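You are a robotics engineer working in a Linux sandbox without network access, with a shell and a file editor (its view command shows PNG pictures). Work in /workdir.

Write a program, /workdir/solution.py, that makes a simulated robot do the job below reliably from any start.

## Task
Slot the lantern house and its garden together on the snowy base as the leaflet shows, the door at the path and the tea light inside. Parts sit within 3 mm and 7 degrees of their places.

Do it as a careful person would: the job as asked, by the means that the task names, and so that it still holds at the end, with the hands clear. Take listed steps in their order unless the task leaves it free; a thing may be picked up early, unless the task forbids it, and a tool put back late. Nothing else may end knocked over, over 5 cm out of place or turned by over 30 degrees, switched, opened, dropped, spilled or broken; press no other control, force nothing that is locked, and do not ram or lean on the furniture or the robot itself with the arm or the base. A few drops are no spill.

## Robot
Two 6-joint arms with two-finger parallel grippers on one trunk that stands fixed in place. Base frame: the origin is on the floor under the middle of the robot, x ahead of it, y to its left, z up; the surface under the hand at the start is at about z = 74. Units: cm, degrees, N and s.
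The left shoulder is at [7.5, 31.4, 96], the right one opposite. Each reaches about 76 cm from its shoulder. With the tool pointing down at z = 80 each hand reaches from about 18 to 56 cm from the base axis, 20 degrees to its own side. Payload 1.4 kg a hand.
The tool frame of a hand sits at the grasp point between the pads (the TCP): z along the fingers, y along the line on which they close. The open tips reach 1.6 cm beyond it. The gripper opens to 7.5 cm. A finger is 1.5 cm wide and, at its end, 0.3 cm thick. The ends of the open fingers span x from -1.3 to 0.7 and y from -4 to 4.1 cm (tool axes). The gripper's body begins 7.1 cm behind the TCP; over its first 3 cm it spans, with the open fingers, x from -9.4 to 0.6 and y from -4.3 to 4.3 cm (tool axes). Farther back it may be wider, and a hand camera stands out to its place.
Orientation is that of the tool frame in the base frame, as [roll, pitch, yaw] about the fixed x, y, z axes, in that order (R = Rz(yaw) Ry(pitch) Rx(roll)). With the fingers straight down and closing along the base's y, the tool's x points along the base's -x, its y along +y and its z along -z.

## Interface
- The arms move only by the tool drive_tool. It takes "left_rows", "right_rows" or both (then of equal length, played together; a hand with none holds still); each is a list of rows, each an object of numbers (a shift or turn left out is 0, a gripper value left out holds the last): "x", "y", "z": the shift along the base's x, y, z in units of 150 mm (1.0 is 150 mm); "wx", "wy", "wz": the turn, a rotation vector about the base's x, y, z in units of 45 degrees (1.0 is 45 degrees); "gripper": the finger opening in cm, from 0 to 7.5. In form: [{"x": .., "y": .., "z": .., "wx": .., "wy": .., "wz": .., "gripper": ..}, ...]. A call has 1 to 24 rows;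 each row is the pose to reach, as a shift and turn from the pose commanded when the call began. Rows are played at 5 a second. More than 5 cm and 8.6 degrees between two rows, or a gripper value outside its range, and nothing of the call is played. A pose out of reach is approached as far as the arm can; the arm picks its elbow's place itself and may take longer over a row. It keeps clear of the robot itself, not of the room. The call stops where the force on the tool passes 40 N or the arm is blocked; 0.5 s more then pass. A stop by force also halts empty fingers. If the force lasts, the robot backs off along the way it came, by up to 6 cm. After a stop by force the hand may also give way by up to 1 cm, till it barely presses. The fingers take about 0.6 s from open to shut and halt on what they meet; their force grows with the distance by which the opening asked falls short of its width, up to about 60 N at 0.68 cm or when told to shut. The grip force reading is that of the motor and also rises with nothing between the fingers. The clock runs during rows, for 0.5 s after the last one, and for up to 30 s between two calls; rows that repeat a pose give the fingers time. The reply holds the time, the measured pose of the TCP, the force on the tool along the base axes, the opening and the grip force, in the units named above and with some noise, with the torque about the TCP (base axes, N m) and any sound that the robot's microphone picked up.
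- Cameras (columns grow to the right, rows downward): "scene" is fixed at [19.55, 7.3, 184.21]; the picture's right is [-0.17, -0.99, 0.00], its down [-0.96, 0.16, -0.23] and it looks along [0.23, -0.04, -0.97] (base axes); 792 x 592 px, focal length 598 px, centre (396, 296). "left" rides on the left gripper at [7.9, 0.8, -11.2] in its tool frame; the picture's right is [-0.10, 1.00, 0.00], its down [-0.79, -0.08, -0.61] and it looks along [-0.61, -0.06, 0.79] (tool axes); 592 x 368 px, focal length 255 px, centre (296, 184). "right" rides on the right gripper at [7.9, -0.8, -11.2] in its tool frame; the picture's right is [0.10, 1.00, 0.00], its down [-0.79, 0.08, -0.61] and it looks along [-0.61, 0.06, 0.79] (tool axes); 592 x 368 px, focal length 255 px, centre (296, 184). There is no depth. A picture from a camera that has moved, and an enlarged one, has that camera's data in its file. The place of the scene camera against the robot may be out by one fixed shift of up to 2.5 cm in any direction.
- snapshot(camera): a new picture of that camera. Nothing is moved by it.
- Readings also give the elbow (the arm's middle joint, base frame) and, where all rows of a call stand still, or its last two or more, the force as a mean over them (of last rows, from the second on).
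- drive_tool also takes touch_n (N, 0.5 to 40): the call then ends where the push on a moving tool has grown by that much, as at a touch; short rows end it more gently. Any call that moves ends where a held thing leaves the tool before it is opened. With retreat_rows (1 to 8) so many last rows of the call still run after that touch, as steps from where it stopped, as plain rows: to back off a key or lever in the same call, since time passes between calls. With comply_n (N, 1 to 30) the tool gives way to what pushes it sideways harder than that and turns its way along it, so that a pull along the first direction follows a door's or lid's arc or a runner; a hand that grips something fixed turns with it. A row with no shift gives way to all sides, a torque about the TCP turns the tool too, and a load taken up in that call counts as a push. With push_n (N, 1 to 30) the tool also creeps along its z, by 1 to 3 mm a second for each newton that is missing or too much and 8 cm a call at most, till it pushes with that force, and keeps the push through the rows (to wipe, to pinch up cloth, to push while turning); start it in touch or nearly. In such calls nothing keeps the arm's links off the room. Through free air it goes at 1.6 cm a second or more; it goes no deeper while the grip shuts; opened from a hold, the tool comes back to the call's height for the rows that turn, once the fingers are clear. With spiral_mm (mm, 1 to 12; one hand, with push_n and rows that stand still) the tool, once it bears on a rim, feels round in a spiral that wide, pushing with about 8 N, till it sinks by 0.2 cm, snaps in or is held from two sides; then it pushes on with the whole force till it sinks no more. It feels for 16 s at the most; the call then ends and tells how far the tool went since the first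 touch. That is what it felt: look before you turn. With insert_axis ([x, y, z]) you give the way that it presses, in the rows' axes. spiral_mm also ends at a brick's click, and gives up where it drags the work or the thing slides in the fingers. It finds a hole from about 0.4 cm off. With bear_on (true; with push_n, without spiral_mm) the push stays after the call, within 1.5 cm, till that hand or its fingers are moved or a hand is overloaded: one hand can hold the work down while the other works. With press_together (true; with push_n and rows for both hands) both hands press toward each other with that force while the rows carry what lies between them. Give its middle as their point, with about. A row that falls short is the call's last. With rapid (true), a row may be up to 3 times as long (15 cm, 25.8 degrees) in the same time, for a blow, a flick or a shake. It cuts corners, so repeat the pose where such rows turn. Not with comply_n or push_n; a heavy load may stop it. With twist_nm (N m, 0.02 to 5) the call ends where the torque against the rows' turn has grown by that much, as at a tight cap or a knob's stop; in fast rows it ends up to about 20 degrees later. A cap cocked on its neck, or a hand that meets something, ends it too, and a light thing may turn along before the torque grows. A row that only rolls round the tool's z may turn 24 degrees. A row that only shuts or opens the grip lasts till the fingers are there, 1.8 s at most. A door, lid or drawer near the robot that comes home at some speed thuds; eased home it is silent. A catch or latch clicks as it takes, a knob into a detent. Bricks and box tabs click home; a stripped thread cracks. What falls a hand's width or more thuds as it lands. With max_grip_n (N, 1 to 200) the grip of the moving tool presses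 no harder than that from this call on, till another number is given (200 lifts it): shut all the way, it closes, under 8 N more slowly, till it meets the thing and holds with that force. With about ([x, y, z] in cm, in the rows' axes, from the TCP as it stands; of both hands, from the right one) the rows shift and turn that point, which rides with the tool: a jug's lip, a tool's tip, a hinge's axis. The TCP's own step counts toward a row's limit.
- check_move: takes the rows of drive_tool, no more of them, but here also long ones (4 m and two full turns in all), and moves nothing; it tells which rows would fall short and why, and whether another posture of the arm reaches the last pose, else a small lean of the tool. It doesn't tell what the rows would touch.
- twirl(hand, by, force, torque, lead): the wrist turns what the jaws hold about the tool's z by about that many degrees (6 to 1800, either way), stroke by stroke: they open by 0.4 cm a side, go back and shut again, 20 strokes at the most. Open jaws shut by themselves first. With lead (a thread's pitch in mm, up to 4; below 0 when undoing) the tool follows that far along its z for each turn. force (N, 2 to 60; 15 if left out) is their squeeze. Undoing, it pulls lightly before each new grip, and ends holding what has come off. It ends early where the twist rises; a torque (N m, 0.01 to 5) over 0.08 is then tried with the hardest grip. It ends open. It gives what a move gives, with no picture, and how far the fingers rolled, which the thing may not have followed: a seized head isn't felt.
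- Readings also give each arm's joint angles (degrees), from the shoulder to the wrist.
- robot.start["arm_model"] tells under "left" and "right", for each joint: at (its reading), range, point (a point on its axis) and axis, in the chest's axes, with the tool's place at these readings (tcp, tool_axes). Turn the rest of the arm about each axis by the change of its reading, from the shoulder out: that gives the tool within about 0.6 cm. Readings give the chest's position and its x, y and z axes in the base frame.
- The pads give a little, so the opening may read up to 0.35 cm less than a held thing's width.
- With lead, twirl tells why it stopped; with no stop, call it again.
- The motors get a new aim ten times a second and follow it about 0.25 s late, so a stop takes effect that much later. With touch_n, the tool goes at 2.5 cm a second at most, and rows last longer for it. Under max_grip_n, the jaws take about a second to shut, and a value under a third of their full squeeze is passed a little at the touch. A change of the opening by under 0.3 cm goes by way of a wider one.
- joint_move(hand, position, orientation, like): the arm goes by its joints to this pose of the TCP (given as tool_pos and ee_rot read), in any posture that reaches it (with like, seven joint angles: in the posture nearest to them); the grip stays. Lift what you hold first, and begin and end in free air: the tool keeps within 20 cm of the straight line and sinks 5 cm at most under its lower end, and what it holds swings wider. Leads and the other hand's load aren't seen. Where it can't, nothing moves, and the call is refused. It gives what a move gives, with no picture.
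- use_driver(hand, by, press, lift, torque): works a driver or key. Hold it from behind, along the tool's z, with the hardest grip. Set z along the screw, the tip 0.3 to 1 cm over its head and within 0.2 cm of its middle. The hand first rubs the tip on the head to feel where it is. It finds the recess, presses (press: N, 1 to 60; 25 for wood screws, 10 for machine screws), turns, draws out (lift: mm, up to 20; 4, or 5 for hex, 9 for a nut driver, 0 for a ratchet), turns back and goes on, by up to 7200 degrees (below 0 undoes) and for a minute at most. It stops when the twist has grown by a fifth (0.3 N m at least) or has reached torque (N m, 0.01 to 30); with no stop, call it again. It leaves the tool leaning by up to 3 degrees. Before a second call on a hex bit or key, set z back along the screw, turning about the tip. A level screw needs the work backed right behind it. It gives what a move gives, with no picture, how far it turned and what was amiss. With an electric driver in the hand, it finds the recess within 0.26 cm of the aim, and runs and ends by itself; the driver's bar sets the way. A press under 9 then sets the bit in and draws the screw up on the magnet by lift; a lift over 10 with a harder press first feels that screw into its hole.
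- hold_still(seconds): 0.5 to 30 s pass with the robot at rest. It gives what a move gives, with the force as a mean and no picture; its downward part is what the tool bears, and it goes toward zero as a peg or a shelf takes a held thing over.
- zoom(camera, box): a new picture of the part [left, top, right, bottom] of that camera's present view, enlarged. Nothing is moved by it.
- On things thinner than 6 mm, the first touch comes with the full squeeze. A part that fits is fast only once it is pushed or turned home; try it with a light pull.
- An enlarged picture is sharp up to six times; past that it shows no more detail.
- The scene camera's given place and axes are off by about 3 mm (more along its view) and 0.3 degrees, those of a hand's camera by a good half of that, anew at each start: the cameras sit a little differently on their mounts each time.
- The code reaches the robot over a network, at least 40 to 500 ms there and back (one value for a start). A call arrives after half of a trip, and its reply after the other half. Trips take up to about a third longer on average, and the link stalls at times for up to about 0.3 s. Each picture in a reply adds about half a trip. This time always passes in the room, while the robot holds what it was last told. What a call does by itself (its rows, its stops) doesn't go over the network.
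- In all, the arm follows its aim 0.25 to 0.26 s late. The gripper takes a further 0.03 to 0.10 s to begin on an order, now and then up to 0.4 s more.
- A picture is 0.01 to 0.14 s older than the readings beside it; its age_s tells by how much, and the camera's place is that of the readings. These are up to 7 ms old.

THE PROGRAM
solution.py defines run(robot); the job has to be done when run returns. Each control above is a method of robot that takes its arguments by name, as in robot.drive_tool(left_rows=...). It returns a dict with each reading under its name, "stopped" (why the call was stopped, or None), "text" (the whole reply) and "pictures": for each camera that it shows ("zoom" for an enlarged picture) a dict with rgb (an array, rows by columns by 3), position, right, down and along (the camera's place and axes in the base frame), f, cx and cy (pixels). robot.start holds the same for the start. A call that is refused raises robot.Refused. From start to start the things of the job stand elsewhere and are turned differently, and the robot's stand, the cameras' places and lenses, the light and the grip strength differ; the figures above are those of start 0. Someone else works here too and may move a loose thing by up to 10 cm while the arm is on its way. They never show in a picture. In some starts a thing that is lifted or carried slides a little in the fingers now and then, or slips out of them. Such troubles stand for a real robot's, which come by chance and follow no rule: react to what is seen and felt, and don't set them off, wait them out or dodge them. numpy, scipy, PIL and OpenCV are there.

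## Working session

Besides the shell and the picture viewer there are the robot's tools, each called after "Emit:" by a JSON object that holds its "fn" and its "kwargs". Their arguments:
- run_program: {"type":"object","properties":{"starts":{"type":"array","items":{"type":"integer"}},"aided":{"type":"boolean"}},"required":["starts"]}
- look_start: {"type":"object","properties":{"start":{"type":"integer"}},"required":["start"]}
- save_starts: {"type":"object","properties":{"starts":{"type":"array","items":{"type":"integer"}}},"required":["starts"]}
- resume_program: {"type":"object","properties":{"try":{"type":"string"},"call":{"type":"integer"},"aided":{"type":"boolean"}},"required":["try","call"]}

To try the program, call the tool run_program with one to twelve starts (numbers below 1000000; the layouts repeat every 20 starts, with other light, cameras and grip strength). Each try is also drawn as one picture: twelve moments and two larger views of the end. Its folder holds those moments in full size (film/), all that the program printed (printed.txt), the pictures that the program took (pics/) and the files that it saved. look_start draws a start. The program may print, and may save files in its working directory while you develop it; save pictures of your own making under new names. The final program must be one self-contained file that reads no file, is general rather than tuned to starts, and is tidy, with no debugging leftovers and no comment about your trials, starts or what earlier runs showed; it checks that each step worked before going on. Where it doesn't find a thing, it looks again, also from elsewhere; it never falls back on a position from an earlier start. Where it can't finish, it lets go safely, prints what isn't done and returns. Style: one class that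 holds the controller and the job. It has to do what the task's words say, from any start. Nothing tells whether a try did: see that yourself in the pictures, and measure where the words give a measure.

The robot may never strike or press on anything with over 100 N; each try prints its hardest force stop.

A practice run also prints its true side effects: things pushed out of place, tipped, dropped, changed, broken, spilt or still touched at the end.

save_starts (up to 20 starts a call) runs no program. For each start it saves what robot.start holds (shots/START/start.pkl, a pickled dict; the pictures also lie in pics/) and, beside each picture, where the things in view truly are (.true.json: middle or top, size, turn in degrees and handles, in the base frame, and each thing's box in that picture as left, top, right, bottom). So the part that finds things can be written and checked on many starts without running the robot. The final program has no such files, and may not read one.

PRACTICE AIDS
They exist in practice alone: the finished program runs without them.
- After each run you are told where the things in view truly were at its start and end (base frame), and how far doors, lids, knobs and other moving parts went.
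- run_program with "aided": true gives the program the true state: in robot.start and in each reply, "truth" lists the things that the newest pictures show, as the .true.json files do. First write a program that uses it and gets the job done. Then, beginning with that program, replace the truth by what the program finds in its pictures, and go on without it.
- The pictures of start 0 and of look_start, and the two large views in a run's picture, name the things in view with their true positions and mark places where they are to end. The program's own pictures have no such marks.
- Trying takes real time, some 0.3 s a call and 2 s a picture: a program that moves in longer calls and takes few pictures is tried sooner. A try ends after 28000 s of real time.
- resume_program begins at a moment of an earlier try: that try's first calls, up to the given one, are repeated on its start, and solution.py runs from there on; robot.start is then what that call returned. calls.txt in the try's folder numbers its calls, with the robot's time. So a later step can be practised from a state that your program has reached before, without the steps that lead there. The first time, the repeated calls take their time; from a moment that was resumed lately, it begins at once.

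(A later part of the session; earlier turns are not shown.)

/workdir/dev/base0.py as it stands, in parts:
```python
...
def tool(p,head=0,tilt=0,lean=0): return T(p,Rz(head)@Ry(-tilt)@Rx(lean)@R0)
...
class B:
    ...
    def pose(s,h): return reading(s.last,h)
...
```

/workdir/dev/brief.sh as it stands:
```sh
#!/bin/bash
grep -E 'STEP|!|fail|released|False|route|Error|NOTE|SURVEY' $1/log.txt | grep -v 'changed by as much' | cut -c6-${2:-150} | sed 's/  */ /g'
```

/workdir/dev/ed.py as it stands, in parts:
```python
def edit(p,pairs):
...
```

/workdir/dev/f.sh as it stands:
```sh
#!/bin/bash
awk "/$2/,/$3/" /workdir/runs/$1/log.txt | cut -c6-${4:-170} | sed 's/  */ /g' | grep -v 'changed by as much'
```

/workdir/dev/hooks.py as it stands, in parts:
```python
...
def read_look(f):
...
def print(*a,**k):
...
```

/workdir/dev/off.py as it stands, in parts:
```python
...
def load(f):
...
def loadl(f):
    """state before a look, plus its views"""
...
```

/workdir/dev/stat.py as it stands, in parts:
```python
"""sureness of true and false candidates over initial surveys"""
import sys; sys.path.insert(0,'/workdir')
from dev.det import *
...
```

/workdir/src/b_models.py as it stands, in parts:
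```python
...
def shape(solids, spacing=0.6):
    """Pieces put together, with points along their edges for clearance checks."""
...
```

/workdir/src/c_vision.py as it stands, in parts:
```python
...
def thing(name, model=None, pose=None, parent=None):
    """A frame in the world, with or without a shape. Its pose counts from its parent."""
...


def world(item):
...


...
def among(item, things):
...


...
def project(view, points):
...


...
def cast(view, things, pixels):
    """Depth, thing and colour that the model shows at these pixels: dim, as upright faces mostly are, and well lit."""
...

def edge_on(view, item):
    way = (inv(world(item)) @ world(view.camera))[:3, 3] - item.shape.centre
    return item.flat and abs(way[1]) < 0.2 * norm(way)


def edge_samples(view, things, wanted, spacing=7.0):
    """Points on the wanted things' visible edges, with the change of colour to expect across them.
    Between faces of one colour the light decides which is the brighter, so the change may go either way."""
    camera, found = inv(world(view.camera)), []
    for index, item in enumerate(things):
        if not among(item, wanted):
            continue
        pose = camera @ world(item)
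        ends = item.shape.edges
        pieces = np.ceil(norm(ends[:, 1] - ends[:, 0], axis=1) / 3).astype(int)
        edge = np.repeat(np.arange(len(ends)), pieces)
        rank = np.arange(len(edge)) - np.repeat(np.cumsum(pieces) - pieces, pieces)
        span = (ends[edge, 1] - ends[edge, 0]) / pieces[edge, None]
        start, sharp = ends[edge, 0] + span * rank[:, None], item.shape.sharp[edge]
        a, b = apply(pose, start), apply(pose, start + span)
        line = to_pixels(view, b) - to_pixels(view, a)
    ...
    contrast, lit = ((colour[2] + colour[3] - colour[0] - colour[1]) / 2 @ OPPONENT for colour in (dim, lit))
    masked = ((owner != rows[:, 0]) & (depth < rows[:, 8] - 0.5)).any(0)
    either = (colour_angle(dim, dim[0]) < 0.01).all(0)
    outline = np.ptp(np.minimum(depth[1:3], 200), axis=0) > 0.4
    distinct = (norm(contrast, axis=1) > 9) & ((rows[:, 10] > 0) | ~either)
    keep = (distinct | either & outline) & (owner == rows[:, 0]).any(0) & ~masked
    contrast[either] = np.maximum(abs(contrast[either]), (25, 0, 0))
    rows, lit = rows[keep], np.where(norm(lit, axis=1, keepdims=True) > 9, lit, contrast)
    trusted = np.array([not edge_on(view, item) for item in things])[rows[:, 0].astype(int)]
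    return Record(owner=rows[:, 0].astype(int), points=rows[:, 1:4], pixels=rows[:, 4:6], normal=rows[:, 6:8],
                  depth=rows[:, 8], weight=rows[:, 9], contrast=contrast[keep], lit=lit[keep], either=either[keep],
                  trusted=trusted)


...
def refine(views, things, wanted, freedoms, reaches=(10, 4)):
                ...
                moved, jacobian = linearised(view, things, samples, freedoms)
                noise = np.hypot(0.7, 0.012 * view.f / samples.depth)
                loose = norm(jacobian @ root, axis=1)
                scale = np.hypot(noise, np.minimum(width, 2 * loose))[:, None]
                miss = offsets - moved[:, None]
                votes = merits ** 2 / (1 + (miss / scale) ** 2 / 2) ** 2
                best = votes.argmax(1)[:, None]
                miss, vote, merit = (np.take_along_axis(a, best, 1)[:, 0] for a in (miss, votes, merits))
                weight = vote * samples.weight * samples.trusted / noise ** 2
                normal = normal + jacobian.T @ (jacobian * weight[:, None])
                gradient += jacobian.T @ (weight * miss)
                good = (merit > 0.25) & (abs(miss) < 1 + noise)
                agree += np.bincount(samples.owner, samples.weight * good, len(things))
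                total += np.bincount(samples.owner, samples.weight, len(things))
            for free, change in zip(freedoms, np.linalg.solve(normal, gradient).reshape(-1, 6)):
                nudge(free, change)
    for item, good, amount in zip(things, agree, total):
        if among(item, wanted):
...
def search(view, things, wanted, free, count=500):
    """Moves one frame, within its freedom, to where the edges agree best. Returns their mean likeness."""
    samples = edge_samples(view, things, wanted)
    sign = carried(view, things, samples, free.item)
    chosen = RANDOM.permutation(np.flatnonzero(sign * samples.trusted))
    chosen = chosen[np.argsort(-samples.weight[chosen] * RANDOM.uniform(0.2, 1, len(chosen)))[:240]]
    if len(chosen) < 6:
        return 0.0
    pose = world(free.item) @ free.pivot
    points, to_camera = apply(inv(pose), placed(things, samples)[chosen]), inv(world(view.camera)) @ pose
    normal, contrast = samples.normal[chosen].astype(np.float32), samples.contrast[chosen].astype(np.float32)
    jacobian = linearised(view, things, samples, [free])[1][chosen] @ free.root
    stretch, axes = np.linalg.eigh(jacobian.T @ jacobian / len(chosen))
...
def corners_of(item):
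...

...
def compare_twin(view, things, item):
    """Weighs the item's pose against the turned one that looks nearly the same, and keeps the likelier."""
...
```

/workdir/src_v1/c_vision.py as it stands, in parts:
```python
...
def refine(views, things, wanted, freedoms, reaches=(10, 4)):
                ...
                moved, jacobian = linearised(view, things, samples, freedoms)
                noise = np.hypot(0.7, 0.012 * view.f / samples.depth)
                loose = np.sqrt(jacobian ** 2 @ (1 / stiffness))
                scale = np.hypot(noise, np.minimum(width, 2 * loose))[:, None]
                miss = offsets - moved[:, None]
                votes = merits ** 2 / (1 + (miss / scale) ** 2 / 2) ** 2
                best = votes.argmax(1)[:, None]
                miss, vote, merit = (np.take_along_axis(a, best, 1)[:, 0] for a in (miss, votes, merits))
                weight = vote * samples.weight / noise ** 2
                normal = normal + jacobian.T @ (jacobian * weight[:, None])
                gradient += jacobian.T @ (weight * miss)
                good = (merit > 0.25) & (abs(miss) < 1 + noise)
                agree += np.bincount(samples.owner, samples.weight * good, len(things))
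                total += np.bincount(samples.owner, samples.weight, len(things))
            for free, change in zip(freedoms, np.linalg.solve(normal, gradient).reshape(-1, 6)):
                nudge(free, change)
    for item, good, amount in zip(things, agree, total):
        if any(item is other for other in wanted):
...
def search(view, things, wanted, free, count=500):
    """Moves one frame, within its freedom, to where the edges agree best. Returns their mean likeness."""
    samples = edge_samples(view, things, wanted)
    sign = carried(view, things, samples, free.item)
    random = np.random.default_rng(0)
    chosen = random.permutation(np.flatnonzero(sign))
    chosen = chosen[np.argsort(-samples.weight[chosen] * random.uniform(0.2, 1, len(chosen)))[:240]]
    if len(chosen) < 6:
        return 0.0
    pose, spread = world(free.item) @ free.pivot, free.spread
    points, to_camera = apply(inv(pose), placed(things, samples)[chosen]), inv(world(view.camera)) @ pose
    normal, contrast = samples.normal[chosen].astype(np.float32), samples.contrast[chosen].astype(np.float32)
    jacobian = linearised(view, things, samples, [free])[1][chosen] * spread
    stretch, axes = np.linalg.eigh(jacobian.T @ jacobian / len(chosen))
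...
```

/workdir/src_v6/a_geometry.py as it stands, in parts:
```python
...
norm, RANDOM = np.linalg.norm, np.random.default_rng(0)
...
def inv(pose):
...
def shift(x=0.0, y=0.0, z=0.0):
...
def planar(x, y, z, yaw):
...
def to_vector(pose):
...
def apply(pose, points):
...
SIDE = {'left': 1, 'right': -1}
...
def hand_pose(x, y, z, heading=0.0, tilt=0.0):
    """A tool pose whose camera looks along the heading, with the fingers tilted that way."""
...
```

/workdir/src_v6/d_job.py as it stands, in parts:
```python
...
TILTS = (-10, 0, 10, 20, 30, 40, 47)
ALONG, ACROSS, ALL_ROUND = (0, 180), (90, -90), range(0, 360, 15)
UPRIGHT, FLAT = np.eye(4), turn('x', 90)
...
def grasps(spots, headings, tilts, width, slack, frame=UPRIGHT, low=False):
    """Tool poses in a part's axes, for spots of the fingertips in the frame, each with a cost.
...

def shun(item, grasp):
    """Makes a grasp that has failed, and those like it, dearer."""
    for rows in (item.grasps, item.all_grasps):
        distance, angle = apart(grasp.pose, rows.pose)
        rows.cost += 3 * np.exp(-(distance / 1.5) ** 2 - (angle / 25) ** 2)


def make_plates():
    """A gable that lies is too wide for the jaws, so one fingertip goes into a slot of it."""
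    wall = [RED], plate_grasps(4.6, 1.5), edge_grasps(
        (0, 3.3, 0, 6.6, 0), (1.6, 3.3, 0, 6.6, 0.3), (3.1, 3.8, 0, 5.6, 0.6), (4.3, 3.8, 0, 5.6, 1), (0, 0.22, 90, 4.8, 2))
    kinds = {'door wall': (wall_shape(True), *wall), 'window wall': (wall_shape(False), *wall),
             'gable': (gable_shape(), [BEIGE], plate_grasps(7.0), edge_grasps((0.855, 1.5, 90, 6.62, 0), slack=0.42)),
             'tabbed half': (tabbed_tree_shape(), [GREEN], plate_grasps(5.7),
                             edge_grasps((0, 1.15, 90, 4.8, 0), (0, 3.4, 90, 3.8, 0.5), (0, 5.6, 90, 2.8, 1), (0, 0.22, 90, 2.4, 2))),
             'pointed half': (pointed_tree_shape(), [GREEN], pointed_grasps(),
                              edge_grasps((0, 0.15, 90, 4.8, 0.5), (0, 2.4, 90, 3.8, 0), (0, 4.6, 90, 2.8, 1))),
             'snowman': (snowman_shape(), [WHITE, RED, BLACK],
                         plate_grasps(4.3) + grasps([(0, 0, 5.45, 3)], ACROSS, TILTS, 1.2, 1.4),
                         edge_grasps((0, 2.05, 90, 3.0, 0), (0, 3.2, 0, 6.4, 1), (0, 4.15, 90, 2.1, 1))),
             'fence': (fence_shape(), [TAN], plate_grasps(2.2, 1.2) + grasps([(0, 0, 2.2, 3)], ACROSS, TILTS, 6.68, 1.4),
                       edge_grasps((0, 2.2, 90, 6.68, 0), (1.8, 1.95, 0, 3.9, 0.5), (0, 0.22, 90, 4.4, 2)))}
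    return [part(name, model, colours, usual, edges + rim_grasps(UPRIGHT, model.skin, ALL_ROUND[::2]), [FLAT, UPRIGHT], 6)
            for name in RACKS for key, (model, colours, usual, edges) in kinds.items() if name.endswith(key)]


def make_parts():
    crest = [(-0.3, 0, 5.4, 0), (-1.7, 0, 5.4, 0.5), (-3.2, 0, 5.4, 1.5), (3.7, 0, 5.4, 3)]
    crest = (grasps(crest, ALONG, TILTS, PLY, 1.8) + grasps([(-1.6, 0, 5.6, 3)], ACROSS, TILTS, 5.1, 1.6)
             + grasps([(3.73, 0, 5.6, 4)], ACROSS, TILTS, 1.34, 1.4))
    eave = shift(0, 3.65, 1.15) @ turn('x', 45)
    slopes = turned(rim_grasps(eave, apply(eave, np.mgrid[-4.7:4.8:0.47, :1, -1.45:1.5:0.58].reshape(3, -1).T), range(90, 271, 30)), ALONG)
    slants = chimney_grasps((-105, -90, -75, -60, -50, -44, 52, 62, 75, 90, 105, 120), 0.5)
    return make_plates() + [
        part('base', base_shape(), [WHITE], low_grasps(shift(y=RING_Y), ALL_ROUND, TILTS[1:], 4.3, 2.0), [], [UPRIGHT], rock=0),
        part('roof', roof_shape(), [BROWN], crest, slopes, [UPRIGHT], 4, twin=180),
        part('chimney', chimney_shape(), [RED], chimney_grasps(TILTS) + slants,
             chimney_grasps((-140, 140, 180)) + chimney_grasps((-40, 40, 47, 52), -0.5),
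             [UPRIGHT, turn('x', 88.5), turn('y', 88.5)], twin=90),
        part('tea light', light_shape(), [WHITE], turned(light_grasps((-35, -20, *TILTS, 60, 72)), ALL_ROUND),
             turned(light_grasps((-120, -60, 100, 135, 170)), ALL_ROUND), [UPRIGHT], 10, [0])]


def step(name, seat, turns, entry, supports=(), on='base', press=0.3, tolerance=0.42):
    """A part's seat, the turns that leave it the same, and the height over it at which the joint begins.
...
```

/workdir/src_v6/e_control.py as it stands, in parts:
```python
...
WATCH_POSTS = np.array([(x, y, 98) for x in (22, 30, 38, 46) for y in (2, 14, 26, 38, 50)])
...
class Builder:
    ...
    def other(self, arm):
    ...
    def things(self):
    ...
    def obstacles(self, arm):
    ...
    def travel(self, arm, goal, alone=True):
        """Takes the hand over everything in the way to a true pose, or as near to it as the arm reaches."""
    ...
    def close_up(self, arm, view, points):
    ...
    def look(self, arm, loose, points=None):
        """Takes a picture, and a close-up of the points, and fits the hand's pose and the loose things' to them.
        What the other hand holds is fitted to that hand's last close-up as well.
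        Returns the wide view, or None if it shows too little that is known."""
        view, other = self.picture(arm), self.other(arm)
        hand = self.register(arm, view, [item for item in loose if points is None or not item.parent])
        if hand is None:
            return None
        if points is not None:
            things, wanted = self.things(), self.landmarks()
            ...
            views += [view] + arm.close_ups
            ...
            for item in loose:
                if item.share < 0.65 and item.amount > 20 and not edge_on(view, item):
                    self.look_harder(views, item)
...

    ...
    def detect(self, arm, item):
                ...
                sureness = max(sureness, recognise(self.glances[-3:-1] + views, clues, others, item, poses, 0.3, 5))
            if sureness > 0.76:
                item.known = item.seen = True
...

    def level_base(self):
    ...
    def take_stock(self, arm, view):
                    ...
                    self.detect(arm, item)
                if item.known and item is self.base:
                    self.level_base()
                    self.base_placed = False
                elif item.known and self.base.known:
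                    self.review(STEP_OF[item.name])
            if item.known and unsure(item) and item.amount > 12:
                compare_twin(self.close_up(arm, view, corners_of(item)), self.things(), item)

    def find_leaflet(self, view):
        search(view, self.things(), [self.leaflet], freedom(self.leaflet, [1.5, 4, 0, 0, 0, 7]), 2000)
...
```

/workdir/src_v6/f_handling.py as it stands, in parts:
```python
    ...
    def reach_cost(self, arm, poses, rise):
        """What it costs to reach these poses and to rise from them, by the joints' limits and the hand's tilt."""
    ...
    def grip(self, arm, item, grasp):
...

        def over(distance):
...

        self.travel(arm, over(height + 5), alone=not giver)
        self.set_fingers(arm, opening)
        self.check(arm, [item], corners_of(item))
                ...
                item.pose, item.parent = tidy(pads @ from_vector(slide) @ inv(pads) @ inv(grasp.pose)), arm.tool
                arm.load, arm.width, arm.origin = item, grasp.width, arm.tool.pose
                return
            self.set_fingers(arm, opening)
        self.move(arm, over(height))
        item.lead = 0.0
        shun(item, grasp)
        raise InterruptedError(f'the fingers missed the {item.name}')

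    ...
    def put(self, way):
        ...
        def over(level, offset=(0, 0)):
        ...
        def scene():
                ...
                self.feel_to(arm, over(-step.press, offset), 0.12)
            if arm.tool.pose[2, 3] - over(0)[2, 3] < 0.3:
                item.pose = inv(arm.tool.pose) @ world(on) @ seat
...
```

View /tmp/m.png

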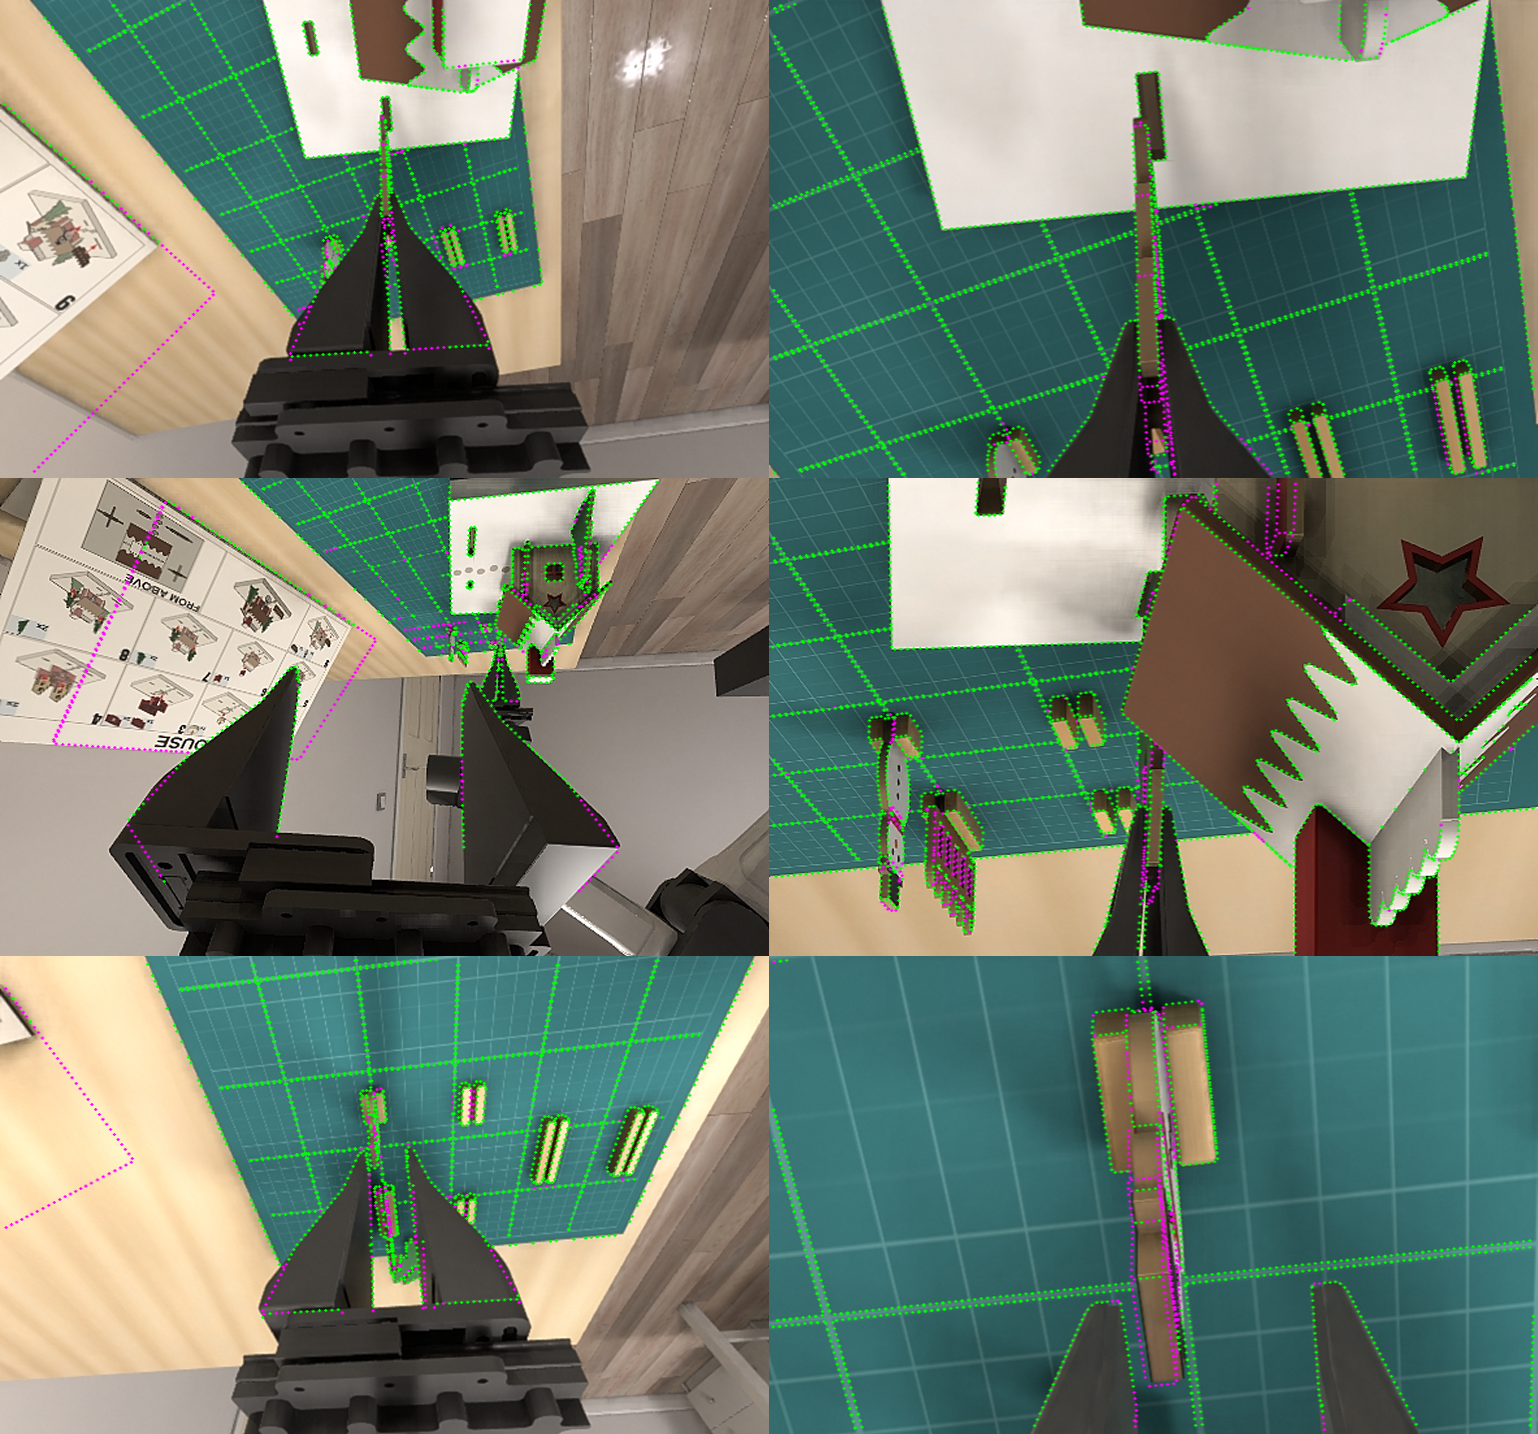

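```bash
cd /workdir && export OMP_NUM_THREADS=1; cat > dev/van.py <<'E'
import sys; sys.path.insert(0,'/workdir')
from dev.off import *
b,arm,loose,points,views=loadl(sys.argv[1]); item=loose[0]; self=b; pose=world(item)
print('trunk',to_vector(b.trunk.pose),'item',to_vector(pose),'leaflet',to_vector(b.leaflet.pose),'now',to_vector(inv(b.trunk.pose)@arm.tool.pose))
points, busy = apply(pose, item.shape.skin[::4]), self.other(arm)
spots = apply(self.trunk.pose, WATCH_POSTS * (1, SIDE[arm.hand], 1))
wrist = apply(inv(self.trunk.pose) @ busy.tool.pose, [(0, 0, 0), (-4, 0, -20), (8, 0, -12)]); print(wrist)
aside = SIDE[arm.hand] * (apply(inv(self.trunk.pose), spots)[:, None, 1] - wrist[:, 1])
spots = spots[aside.min(1) > min(16, aside.min(1).max() - 1)]
ways = points.mean(0) - spots
headings = np.degrees(np.arctan2(ways[:, 1], ways[:, 0]))[:, None] + np.repeat([-30, -15, 0, 15, 30], 5)
posts = hand_pose(*spots.T[..., None], headings, np.tile([0, 10, 20, 32, 45], 5))
seen = apply(inv(posts @ arm.camera.pose), points.mean(0)[None])[..., 0, :]
off_centre = norm((seen[..., :2] / seen[..., 2:] - (0, -0.38)) / (0.8, 0.25), axis=-1)
costs = self.reach_cost(arm, posts, 0) / 20 + off_centre ** 4 / 20
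screens, best = [each for each in self.obstacles(arm) if each is not item], []
for post, cost,k in zip(posts[np.arange(len(posts)), costs.argmin(1)], costs.min(1),costs.argmin(1)):
    view = Record(camera=thing('camera', pose=post @ arm.camera.pose), f=1.0, centre=np.zeros(2), screens=[])
    way = points.mean(0) - view.camera.pose[:3, 3]
    free = cast(view, screens, project(view, points))[0] > apply(inv(view.camera.pose), points)[:, 2] - 0.3
    facing = min(abs(way @ pose[:3, 1]) / norm(way), 0.6)
    print(apply(inv(b.trunk.pose),post[None,:3,3])[0],k,'free %.2f facing %.2f dist %.0f cost %.2f -> %.2f'%(free.mean(),facing,norm(way),cost,free.mean() * facing - norm(way) / 300 - cost))
E
python3 dev/van.py runs/026_start77/l768.pk; python3 - <<'E'
import json,glob,numpy as np,sys
sys.path.insert(0,'/workdir')
for s in range(20):
    fs=glob.glob(f'/workdir/shots/{s}/pics/*scene.true.json')
    if not fs: print(s,'none'); continue
    T=json.load(open(fs[0])); T=T if isinstance(T,list) else T.get('things',T)
    g=lambda n:[t for t in T if n in t['name']]
    d=np.array(g('door')[0]['centre'][:2]) if g('door') else None
    L=g('leaflet'); 
    if d is None or len(g('gable'))<2 or not L: print(s,'incomplete',[ (t['centre'],t['yaw']) for t in L]); continue
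    m=np.mean([t['centre'][:2] for t in g('gable')],0); v=d-m; yaw=np.arctan2(v[1],v[0])-np.arctan2(40.6,-3)
    R=np.array([[np.cos(yaw),-np.sin(yaw)],[np.sin(yaw),np.cos(yaw)]]); o=(d+m)/2+R@[10.5,-1.2]
    print(s,'board',o.round(1),round(np.degrees(yaw),1),'leaflet',(R.T@(np.array(L[0]['centre'][:2])-o)).round(1),L[0]['centre'][2],round(L[0]['yaw']-np.degrees(yaw),1),L[0].get('tilt'))
E
```

```text
trunk [-49.32 -10.29 -74.9    0.     0.    -4.34] item [-4.86  6.    2.59  0.11  0.03 75.62] leaflet [23.7  -1.47 -0.9   0.   -0.    4.32] now [ 45.75 -14.02  98.03 -74.13 118.39  30.35]
[[ 43.11  19.6   84.75]
 [ 43.84  23.58 104.74]
 [ 41.74  11.75  96.77]]
[ 22. -14.  98.] 24 free 0.17 facing 0.23 dist 55 cost 0.09 -> -0.24
[ 22. -26.  98.] 19 free 0.17 facing 0.18 dist 66 cost 0.13 -> -0.32
[ 22. -38.  98.] 4 free 0.05 facing 0.25 dist 76 cost 0.18 -> -0.42
[ 22. -50.  98.] 3 free 0.15 facing 0.18 dist 87 cost 0.86 -> -1.12
[ 30. -14.  98.] 14 free 0.27 facing 0.17 dist 53 cost 0.08 -> -0.21
[ 30. -26.  98.] 14 free 0.27 facing 0.09 dist 64 cost 0.10 -> -0.29
[ 30. -38.  98.] 4 free 0.22 facing 0.13 dist 74 cost 0.16 -> -0.38
[ 30. -50.  98.] 4 free 0.22 facing 0.08 dist 85 cost 0.29 -> -0.55
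[ 38. -14.  98.] 9 free 0.37 facing 0.03 dist 51 cost 0.08 -> -0.23
[ 38. -26.  98.] 9 free 0.32 facing 0.01 dist 62 cost 0.10 -> -0.30
[ 38. -38.  98.] 4 free 0.32 facing 0.00 dist 73 cost 0.15 -> -0.40
[ 38. -50.  98.] 3 free 0.32 facing 0.03 dist 84 cost 0.85 -> -1.12
[ 46. -14.  98.] 4 free 0.56 facing 0.12 dist 50 cost 0.08 -> -0.18
[ 46. -26.  98.] 4 free 0.61 facing 0.12 dist 61 cost 0.11 -> -0.24
[ 46. -38.  98.] 4 free 0.68 facing 0.13 dist 72 cost 0.17 -> -0.32
[ 46. -50.  98.] 24 free 0.78 facing 0.29 dist 83 cost 50.06 -> -50.11
0 incomplete []
1 incomplete []
2 incomplete []
3 board [34.3  7.9] 1.9 leaflet [31.1 -7.4] 87.3 -89.9 0
4 incomplete []
5 incomplete []
6 incomplete []
7 incomplete []
8 incomplete []
9 incomplete []
10 board [38.8 12.2] 0.9 leaflet [30.4  2.2] 87.3 -96.9 0
11 incomplete []
12 board [38.9  4.6] -4.9 leaflet [33.2 -4.2] 87.3 -89.1 0
13 incomplete []
14 incomplete []
15 incomplete []
16 incomplete []
17 incomplete []
18 incomplete []
19 board [34.5  7. ] 0.0 leaflet [33.6 -3.3] 87.3 -78.0 0
```

```bash
cd /workdir && export OMP_NUM_THREADS=1; cat > dev/leaf.py <<'E'
import sys,glob; sys.path.insert(0,'/workdir')
from dev.off import *
for run in sorted(glob.glob('/workdir/runs/02[3-9]*')+glob.glob('/workdir/runs/03*')):
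    fs=sorted(glob.glob(run+'/l*.pk'),key=lambda f:int(f.split('/l')[-1][:-3]))
    if len(fs)<12: continue
    d,hand,loose,points,reply,read,vs,tr,board=read_look(fs[12]); t=tr.get('lantern house leaflet')
    if not t or not board: print(run[-11:],'-'); continue
    t=t[0]; P=inv(board['pose'])@planar(*t['centre'][:2],74,t['yaw']+90)@shift(-9.6)
    print(run[-11:],'stand',d['errors'][:3],'truth',to_vector(P)[[0,1,5]],'est',to_vector(d['leaflet'][0])[[0,1,5]],'%.2f/%d'%d['leaflet'][1:])
E
python3 dev/leaf.py
```

```text
023_start60 stand [-49.57 -12.26   0.09] truth [22.55 -8.1  -6.  ] est [23.3  -3.18 -6.08] 0.84/20
023_start61 stand [-46.31  -3.57   1.09] truth [22.9  -2.08 11.77] est [23.26 -2.43 11.62] 1.00/19
023_start62 stand [-41.52  -2.2   -0.99] truth [19.68  7.11 -7.78] est [20.    7.3  -7.16] 0.76/28
023_start63 stand [-33.51  -6.73  -2.32] truth [21.46 -7.35  0.1 ] est [21.71 -0.98  0.04] 1.00/19
023_start64 stand [-46.9   -8.54   1.86] truth [25.79 -1.66  2.2 ] est [-12.82 -11.28  20.18] 0.09/53
023_start65 stand [-49.64  -7.13   0.8 ] truth [24.14  4.44 -5.  ] est [24.27  3.02 -4.53] 0.76/35
023_start66 stand [-43.44  -8.12  -0.23] truth [25.78 -9.77 10.08] est [25.1  -2.12 10.2 ] 0.79/22
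023_start67 stand [-39.03 -12.22  -0.1 ] truth [22.4  -6.17  1.  ] est [22.73 -6.05  1.28] 0.94/25
023_start68 stand [-44.03 -17.43  -0.16] truth [23.81  1.16  2.  ] est [24.09  1.14  3.73] 0.82/37
023_start69 stand [-54.29  -6.18  -1.33] truth [23.58 -3.93 10.47] est [23.73 -3.12 10.2 ] 0.70/22
023_start70 stand [-38.27 -11.54  -0.63] truth [20.87  3.4  -6.91] est [21.16  3.79 -6.34] 0.75/18
023_start71 stand [-41.54 -11.88  -1.78] truth [21.85  1.68 -4.99] est [22.1   1.93 -4.74] 0.83/17
024_start63 stand [-33.08  -6.73  -1.97] truth [21.46 -7.35  0.1 ] est [21.71 -0.98  0.04] 1.00/19
025_start72 stand [-37.09  -8.05   5.06] truth [23.64 -4.31  0.86] est [23.92 -3.7   1.02] 0.86/12
025_start73 stand [-49.35  -2.18   0.19] truth [21.84 -5.04  5.  ] est [22.05 -5.13  3.84] 0.88/41
025_start75 stand [-38.48  -7.3    0.77] truth [20.75 -4.4   6.  ] est [21.09 -4.52  6.02] 1.00/18
025_start76 stand [-43.73  -7.12   0.22] truth [22.22 -0.6   9.  ] est [22.32 -0.23  5.98] 0.75/31
025_start78 stand [-49.38  -2.     0.73] truth [20.9  -5.97  1.  ] est [21.15 -6.12  1.46] 0.89/26
025_start79 stand [-34.41  -7.21   0.33] truth [24.21 -5.3  12.  ] est [24.65 -6.13 11.92] 1.00/19
026_start74 stand [-43.71  -1.85  -0.14] truth [23.67  5.17 -7.  ] est [22.62 -0.12 -7.41] 0.90/16
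026_start77 stand [-53.13 -10.7   -2.01] truth [24.59 -9.86  4.59] est [23.7  -1.47  4.32] 0.88/19
026_start80 -
026_start81 stand [-46.11  -3.43   0.86] truth [22.9  -2.08 11.77] est [21.87  1.35 11.68] 1.00/18
026_start84 stand [-46.65  -8.46   1.77] truth [25.79 -1.66  2.2 ] est [25.5  -1.08  2.15] 1.00/18
026_start89 stand [-54.62  -6.12  -2.19] truth [23.58 -3.93 10.47] est [23.58 -3.68  6.52] 0.71/36
```

```bash
cd /workdir && export OMP_NUM_THREADS=1; bash dev/brief.sh runs/026_start77 130 | head -32;  bash dev/f.sh 026_start77 "c587 STEP" "c609 NOTE" 130 | tail -12
```

```text
c0 NOTE plan {'first pointed half': 46, 'second pointed half': 12, 'first gable': 14, 'tea light': 40}
c10 SURVEY 4
c25 released roof [-26.92 -11.21 -6.78 5.02 -2.18 -60.33] 0.94/161 not seated
c35 released chimney [-21.85 -16.08 -5.8 3.58 3.81 -75.71] 0.90/94 not seated
c37 released tea light [15.09 12.65 -2.17 -0.01 -0.36 -1.91] 0.83/91 not seated
c40 STEP base left [-1.23 -3.43 2.2 -0. -0. 90.65] [-8. -2. 2.2 -0. 0. 75. ]
c67 STEP tea light base left 3.0 [ 0.2 0. 0.92 0. -30. 0. ] w 3.6
c95 NOTE the tea light slipped out of the fingers; looking round
c95 SURVEY 2
c101 released tea light [ 0.14 0.15 -0.23 0.46 0.17 6.63] 0.81/117 SITS
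c103 STEP door wall base left 0.6 [ 0. 0. 4.6 0. -0. 180. ] w 0.3
c159 released door wall [-0. 0. -0.02 0.11 -0.04 -0.15] 0.74/252 SITS
c159 STEP window wall base left 0.6 [ 0. 0. 4.6 0. -0. 180. ] w 0.3
c221 released window wall [-0. -0. 0.04 0.19 0.02 0.12] 0.67/229 SITS
c221 STEP first gable base left 1.1 [ 0. 0. 7. 0. -20. 0.] w 0.3
c241 NOTE the first gable slipped out of the fingers; looking round
c241 SURVEY 2
c253 released first gable [ 5.95 -11.28 -1.24 31.27 4. 14.68] 0.80/244 not seated
c258 STEP first gable HANDOVER right 14.5 [ 0.85 0.5 1.12 -27.41 27.41 86.94] w 6.6 [ -16.51 -7.83 18.76 58.23 
c279 NOTE the fingers missed the first gable; looking round
c279 SURVEY 2
c287 STEP first gable HANDOVER right 13.8 [ -0.85 0.5 1.12 -27.41 27.41 86.94] w 6.6 [-23.99 -12.32 11.57 38.56 17.
c327 STEP first gable board left 2.7 [ -2.38 0. 4.7 0. -59.95 0. ] w 0.3 [ -9. -16.5 0. 0. 0. 0. ]
c378 STEP first gable base left 1.1 [ 0. 0. 7. 0. -20. 0.] w 0.3
c438 released first gable [ 0.09 -0. -0.05 -0.17 0.06 -0.16] 0.68/227 SITS
c438 STEP second gable base left 1.7 [ 0. 0. 7. 0. -30. 0.] w 0.3
c489 released second gable [ 0.1 0. -0.02 0.13 0.02 0.11] 0.88/184 SITS
c489 STEP roof board right 4.0 [ -0.3 0. 5.4 46.59 -0. 173.87] w 0.3 [ -6. -39. -0.9 0. 0. 90. ]
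c536 STEP roof base right 1.8 [ -0.3 0. 5.4 0. -30. 0. ] w 0.3
c587 released roof [-0.01 -0.04 0. 0.01 0.01 -0.52] 0.83/421 SITS
c587 STEP chimney roof left 13.5 [ -0.5 0. 3.35 78.91 -0. 161.78] w 2.6
c609 NOTE the fingers missed the chimney; looking round
c595 look left True [ 0.39 -0.1 0.04 0.06 0.45 -0.38] board 0.97/253
c595 chimney 0.79/176 [ 0. 0.03 0.1 0.14 0.48 -0.79] err [ 0.09 -0.04 -0.06] yaw 133.4/133.6 tilt 1.1/0
c599 look left True [ 0.01 -0.06 -0.1 -0.08 0.13 -0.12] board 0.92/434
c599 chimney 0.78/184 [ 0.1 -0.04 0.08 -0.15 0.44 0.3 ] err [0.04 0.07 0.02] yaw 133.7/133.6 tilt 1.5/0
c599 hover [ 0.06 -0.18 -0.1 -0.13 1.03 -0.2 ]
c602 look left True [-0.01 -0.16 -0.01 0.03 0.12 0. ] board 0.91/425
c602 chimney 0.78/183 [ 0.03 -0.02 0.01 0.05 0.03 0.34] err [0.03 0.1 0.03] yaw 134.0/133.6 tilt 1.6/0
c602 hover [-0.17 -0.08 0.02 0.23 -0.15 0.6 ]
c605 look left True [-0.07 -0.11 -0.07 -0.15 -0.12 0.09] board 0.88/433
c605 chimney 0.84/181 [ 0.02 -0.01 0.01 -0.09 0.17 0.22] err [0.01 0.13 0.05] yaw 134.3/133.6 tilt 1.7/0
c608 feel left 0.43 F [-2.5, 2.2, 0.6]
c609 NOTE the fingers missed the chimney; looking round
```

```bash
cd /workdir && python3 - <<'E'
from dev.ed import *
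edit('d_job.py',[
("[], [UPRIGHT], rock=0),","[], [UPRIGHT], 0, twin=180),"),
("grasps([(0, 0, 5.45, 3)], ACROSS, TILTS, 1.2, 1.4)","grasps([(0, 0, 5.65, 3)], ACROSS, TILTS, 1.2, 1.4)"),
('''def shun(item, grasp):
    """Makes a grasp that has failed, and those like it, dearer."""''','''def shun(item, grasp, price=3):
    """Makes a grasp, and those like it, dearer."""'''),
("rows.cost += 3 * np.exp","rows.cost += price * np.exp"),
])
edit('c_vision.py',[
('''                weight = vote * samples.weight * samples.trusted / noise ** 2
''','''                weight = vote * samples.weight / noise ** 2
'''),
('''    for index, item in enumerate(things):
        if not among(item, wanted):
            continue
''','''    for index, item in enumerate(things):
        if not among(item, wanted) or edge_on(view, item):
            continue
'''),
('''    trusted = np.array([not edge_on(view, item) for item in things])[rows[:, 0].astype(int)]
''',''),
(", either=either[keep],\n                  trusted=trusted)",", either=either[keep])"),
("np.flatnonzero(sign * samples.trusted)","np.flatnonzero(sign)"),
('''def edge_on(view, item):
''','''def edge_on(view, item):
    """Whether the item is a plate of which the view shows too little to go by."""
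'''),
])
edit('e_control.py',[
("if item.share < 0.65 and item.amount > 20 and not edge_on(view, item):","if item.share < 0.65 and item.amount > 20:"),
("if sureness > 0.76:","if sureness > 0.77 - 0.01 * len(self.glances):"),
('''                if item.known and item is self.base:
                    self.level_base()
                    self.base_placed = False
''','''                if item.known and item is self.base:
                    self.base_placed = False
'''),
('''                compare_twin(self.close_up(arm, view, corners_of(item)), self.things(), item)
''','''                compare_twin(self.close_up(arm, view, corners_of(item)), self.things(), item)
            self.level_base()
'''),
])
edit('f_handling.py',[
('''        self.travel(arm, over(height + 5), alone=not giver)
''','''        shun(item, grasp)  # till it has worked
        self.travel(arm, over(height + 5), alone=not giver)
'''),
('''                arm.load, arm.width, arm.origin = item, grasp.width, arm.tool.pose
''','''                arm.load, arm.width, arm.origin = item, grasp.width, arm.tool.pose
                shun(item, grasp, -3)
'''),
('''        item.lead = 0.0
        shun(item, grasp)
''','''        item.lead = 0.0
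'''),
("if arm.tool.pose[2, 3] - over(0)[2, 3] < 0.3:","if arm.tool.pose[2, 3] - over(0)[2, 3] < np.clip(step.entry - 0.25, 0.3, 0.75):"),
])
E
grep -n "trusted\|edge_on" src/*.py dev/hooks.py; bash dev/brief.sh runs/026_start80 130 | tail -32; bash dev/brief.sh runs/026_start81 130 | grep -A12 "tabbed half slipped"
```

```text
src/c_vision.py:105:def edge_on(view, item):
src/c_vision.py:116:        if not among(item, wanted) or edge_on(view, item):
src/e_control.py:322:            views = [each for each in other.close_ups if among(other.load, loose) and not edge_on(each, other.load)]
c399 SURVEY 2
c422 released door wall [-0.02 -0.11 -0.11 -4.1 0.14 -0.15] 0.96/376 SITS
c424 released window wall [ 0.05 -6.07 -0.12 -6.89 -0.36 0.3 ] 0.95/122 not seated
c424 STEP window wall base left 1.0 [ 0. 0. 4.6 15.69 -0. 179.32] w 0.3
c430 NOTE the window wall is not where it was; looking round
c430 SURVEY 2
c444 released window wall [ 0.14 -5.81 -0.14 -4.89 -1.15 0.06] 0.98/49 not seated
c444 STEP window wall base left 0.8 [ 0. 0. 4.6 15.69 -0. 179.32] w 0.3
c450 NOTE the window wall is not where it was; looking round
c450 SURVEY 2
c463 released window wall [ 0.09 -5.86 -0.16 -4.14 -0.1 0.07] 1.00/69 not seated
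c463 STEP window wall base left 1.0 [ 0. 0. 4.6 15.69 -0. 179.32] w 0.3
c468 NOTE the window wall is not where it was; looking round
c468 NOTE GIVEUP there was no headway {'window wall', 'first gable', 'second gable', 'chimney', 'roof'}
c468 NOTE GIVEUP window wall
c468 SURVEY 4
c480 STEP first tabbed half base left 0.9 [ 0. 0. 5.7 0. -10. 0. ] w 0.3
c540 released first tabbed half [-0.03 0. -0.02 0.83 0.15 0.05] 0.74/227 SITS
c540 STEP second tabbed half base left 0.7 [ 0. 0. 5.7 15.69 -0. 179.32] w 0.3
c593 released second tabbed half [-0.04 -0. -0.01 -0.51 -0.04 -0.52] 0.78/196 SITS
c593 STEP first pointed half base right 3.4 [ 0. 0. 7.09 0. -20. 0. ] w 0.3
c656 released first pointed half [ 0.07 -0. 0. -0.21 0.01 0.7 ] 0.96/116 SITS
c656 STEP second pointed half base right 4.7 [ 0. 0. 7.12 0. -30. 0. ] w 0.3
c706 released second pointed half [ 0.04 -0. -0.11 0.98 -0. 0.4 ] 0.88/141 SITS
c706 STEP snowman base left 0.9 [ 0. 0. 4.3 0. -0. 180. ] w 0.3
c751 released snowman [ 0.07 -0. 0.05 1.9 1.09 -0.39] 0.69/151 SITS
c751 STEP fence base left 0.9 [ 0. 0. 2.2 15.69 -0. 179.32] w 0.3
c817 released fence [ 0.01 -0. 0. 1.5 0.54 0.03] 0.72/236 SITS
c817 SURVEY 4
c836 released door wall [-0. 0. 0. -0. 0. -0.] 0.83/230 SITS
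c842 released snowman [ 0. 0. 0. -0. 0. -0.] 0.74/208 SITS
c846 NOTE undone []
c716 NOTE the first tabbed half slipped out of the fingers; looking round
c716 SURVEY 2
c726 released first tabbed half [-0.02 -0. -0.01 -0.31 0.04 -1.34] 0.78/209 SITS
c730 STEP second tabbed half base left 1.1 [ 0. 0. 5.7 0. -20. 0. ] w 0.3
c779 NOTE the second tabbed half slipped out of the fingers; looking round
c779 SURVEY 2
c783 ! heard: thud, thud
c851 NOTE the second tabbed half was not found; looking round
c851 SURVEY 2
c925 NOTE the second tabbed half was not found; looking round
c925 SURVEY 2
c1000 NOTE the second tabbed half was not found; looking round
c1000 SURVEY 2
c1079 NOTE the second tabbed half was not found; looking round
c1079 NOTE GIVEUP there was no headway {'second pointed half', 'second tabbed half'}
c1079 NOTE GIVEUP second tabbed half
c1079 SURVEY 4
```

```bash
cd /workdir && cat dev/run_drop.py; bash dev/f.sh 026_start81 "c730 STEP" "c851 NOTE" 140 | sed -n 22,42p; grep -n "^ *77[5-9]\|^ *78[0-5]" runs/026_start81/calls.txt | cut -c1-200 | head; bash dev/f.sh 026_start80 "STEP window wall" "c399 SURVEY" 140 | grep -v "look\|^c[0-9]* base\|hover" | head -30
```

```text
# ---- scratch: lets chosen parts go while they are carried, to practise the recovery
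DR=np.random.default_rng(); PLAN={}; ROWS={}
_call=Builder.call
def call(self,arm,rows,**o):
    it=arm.load
    if it is not None and it.name in PLAN and 'gripper' not in rows[0]:
        k=PLAN[it.name]-ROWS.get(it.name,0); ROWS[it.name]=ROWS.get(it.name,0)+len(rows)
        if k<len(rows):
            del PLAN[it.name]; k=max(k,0); rows=[dict(r) for r in rows[:k+1]]; rows[k]['gripper']=min(arm.width+1,7.5)
            goal=arm.command.copy(); r=rows[k]; goal[:3,3]+=np.array([r['x'],r['y'],r['z']])*15; goal[:3,:3]=Rotation.from_rotvec(np.array([r['wx'],r['wy'],r['wz']])*45,degrees=True).as_matrix()@goal[:3,:3]
            st=_call(self,arm,rows); arm.command=self.command_after(arm,goal,st or ''); _call(self,arm,[{'x':0.0}]*5); _call(self,arm,[{'gripper':0.0}])
            log('DROP',it.name,'at',middle(it)); arm.load=None; lose(it); raise InterruptedError(f'the {it.name} slipped out of the fingers')
    return _call(self,arm,rows,**o)
Builder.call=call
PATIENCE=9
def run(robot):
    global TAP
    truth_frame(robot); TAP=Tap(robot); b=Builder(TAP)
    names=[s.name for s in STEPS]
    for n in DR.choice(names,4,replace=False): PLAN[str(n)]=int(DR.integers(10,48))
    log('NOTE plan',PLAN); first=True
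    try:
        while True:
            try: b.build(); break
            except InterruptedError as e:
                u=b.undone(); gone={u[0].name}
                for s in STEPS:
                    if s.on in gone or gone&set(s.supports): gone.add(s.name)
                log('NOTE GIVEUP',e,gone); print('GIVEUP',u[0].name)
                for a in b.arms:
                    if a.load: b.put_back(a)
                for s in [s for s in STEPS if s.name in gone]:
                    STEPS.remove(s)
                    if not b.parts[s.name].known: del b.parts[s.name]
                b.get_ready=lambda:None
                if not b.undone(): break
        b.finish()
    except Exception: log(traceback.format_exc()); print('EXC')
    print('undone',[e.name for e in b.undone()]); final(b)
c759 base 0.88/225 [ 0. -0.03 -0. -0. 0. -0.08] err [0.05 0.02 0.05] yaw 120.6/120.8 tilt 0.0/0
c759 second tabbed half 0.68/151 [-0.17 0.04 0.01 -0.04 0.16 0.08] err [-0.03 -0.01 0.03] yaw -59.2/-59.2 tilt 0.3/0
c764 look left True [ 0.03 -0. -0.01 0.08 0.03 -0.06] board 0.95/685
c764 base 0.87/295 [-0.01 -0. -0. 0. 0. 0.04] err [0.05 0.02 0.05] yaw 120.6/120.8 tilt 0.0/0
c766 look right True [ 0.02 -0.05 -0.11 0.13 -0.05 0.11] board 0.85/436
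c766 second tabbed half 0.92/23 [ 0.1 -0. -0.05 0.03 0.28 0.01] err [ 0.09 -0.05 -0.05] yaw -59.1/-59.2 tilt 0.5/0
c766 hover [-0.14 -0.05 -0.49 -0.06 0.52 -0.29]
c769 look left True [-0.05 -0.04 -0.07 0.06 0.03 0.2 ] board 0.95/640
c769 base 0.86/307 [ 0. 0. -0. 0. 0. -0.01] err [0.05 0.02 0.05] yaw 120.6/120.8 tilt 0.0/0
c771 look right True [ 0. 0.01 -0.01 0.02 -0.03 -0. ] board 0.87/450
c771 second tabbed half 0.92/11 [-0.02 0.01 -0.03 -0.02 0.22 0.03] err [ 0.05 -0.06 -0.08] yaw -59.1/-59.2 tilt 0.3/0
c771 hover [-0.02 0.07 0.03 -0.35 0.17 -0.2 ]
c774 look left True [-0.01 0.03 -0.01 -0.14 0.03 -0.08] board 0.95/650
c774 base 0.86/302 [ 0. 0. 0. 0. 0. -0.01] err [0.05 0.02 0.05] yaw 120.6/120.8 tilt 0.0/0
c776 look right True [ 0. 0.01 0.01 0.01 -0.02 -0.01] board 0.89/436
c776 second tabbed half 0.96/19 [ 0. -0.01 0. -0.01 0.15 0.01] err [ 0.04 -0.09 -0.04] yaw -59.5/-59.2 tilt 0.2/1
c776 hover [ 0.09 0.02 -0.04 -0.15 -0.03 0.19]
c779 DROP second tabbed half at [-11.37 7.41 7.14]
c779 NOTE the second tabbed half slipped out of the fingers; looking round
c779 SURVEY 2
c783 ! heard: thud, thud
775:775 1506.4 s snapshot
776:776 1506.8 s zoom
777:777 1508.8 s drive_tool
778:778 1510.6 s drive_tool
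779:779 1511.7 s drive_tool
780:780 1517.0 s drive_tool
781:781 1518.6 s drive_tool
782:782 1520.9 s drive_tool
783:783 1522.1 s drive_tool
784:784 1522.3 s snapshot
c349 STEP window wall base left 0.6 [ 0. 0. 4.6 15.69 -0. 179.32] w 0.3
c355 window wall 0.76/252 [0. 0. 0. 0. 0. 0.] err [0. 0. 0.] yaw -90.0/-90.0 tilt 0.0/0
c359 window wall 0.73/253 [0. 0. 0. 0. 0. 0.] err [0. 0. 0.] yaw -90.0/-90.0 tilt 0.0/0
c362 window wall 0.68/257 [0. 0. 0. 0. 0. 0.] err [0. 0. 0.] yaw -90.0/-90.0 tilt 0.0/0
c363 feel left 0.06 F [-2.1, 0.8, 0.9]
c365 window wall 0.73/370 [0. 0. 0. 0. 0. 0.] err [0. 0. 0.] yaw -90.0/-90.0 tilt 0.0/0
c366 closed gap 0.24
c367 feel left 0.09 F [0.5, 0.0, -0.4]
c372 window wall 0.57/191 [ 0.04 -0.13 -0.03 -0.1 -0.15 0.02] err [-0.05 0.04 -0.04] yaw 136.7/137.0 tilt 1.4/1
c377 DROP window wall at [-12.94 -4.86 7.04]
c377 SURVEY 2
c381 ! heard: thud
c382 roof 0.78/67 [ 0.01 -0.01 0.03 1.44 0.04 -0.09] err [ 0.16 0.1 -0. ] yaw 97.8/98.0 tilt 3.6/6
c382 chimney 0.87/11 [-0.01 0.01 0. 0.01 -0.08 0.02] err [-0.15 -0.03 -0.15] yaw 113.1/-64.0 tilt 91.0/88
c384 window wall 0.07/262 [0. 0. 0. 0. 0. 0.] err [16.86 -4.56 81.84] yaw 136.6/154.0 tilt 1.4/90
c386 window wall 0.07/235 [ 0. 0. -0. 0. 0. 0.] err [17.5 -5.02 79.3 ] yaw 135.5/154.0 tilt 0.0/90
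c387 recognise window wall 2 [ 19.05 -28.89 -0.6 ] 0.27/75 sure 0.05 err [ 48.85 -28.59 74.2 ] yaw 148.7/154.0 tilt 76.0/90 3.4s
c387 recognise window wall 2 [ 16.5 -19.69 2.11] 0.23/107 sure 0.24 err [ 46.3 -19.39 76.91] yaw 74.6/154.0 tilt 71.9/90 0.8s
c393 window wall 0.77/179 [ -1.05 -6.48 -2.34 -11.15 0.95 -1.07] err [21.54 -1.02 79.3 ] yaw 135.5/154.0 tilt 9.9/90
c393 released window wall [-0.06 -6.34 0.05 -9.91 0.24 -0.25] 0.77/179 not seated
c393 STEP window wall base left 1.5 [ 0. 0. 4.6 15.69 -0. 179.32] w 0.3
c399 window wall 0.17/107 [ 0. 0. -0. -0. 0. 0.] err [21.54 -1.02 79.3 ] yaw 135.5/154.0 tilt 9.9/90
c399 SURVEY 2
c424 STEP window wall base left 1.0 [ 0. 0. 4.6 15.69 -0. 179.32] w 0.3
c430 window wall 0.03/160 [ 0. 0. -0. 0. 0. 0.] err [21.45 -1.01 79.16] yaw 136.0/154.0 tilt 6.9/90
c430 SURVEY 2
c433 roof 0.91/69 [ 0.02 0.01 -0.02 -1.58 0.66 0.53] err [0.05 0.13 0. ] yaw 98.1/98.0 tilt 5.3/6
c433 chimney 0.85/14 [-0.03 0.01 -0.01 -0. -0.04 0.05] err [-0.07 -0.05 -0.1 ] yaw 113.4/-64.0 tilt 90.6/88
c435 window wall 0.23/175 [ 0. 0. -0. 0. 0. 0.] err [21.45 -1.01 79.16] yaw 136.0/154.0 tilt 6.9/90
c437 window wall 0.02/242 [-0. 0. 0. 0. 0. 0.] err [17.53 -5.05 79.3 ] yaw 135.6/154.0 tilt 0.0/90
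```

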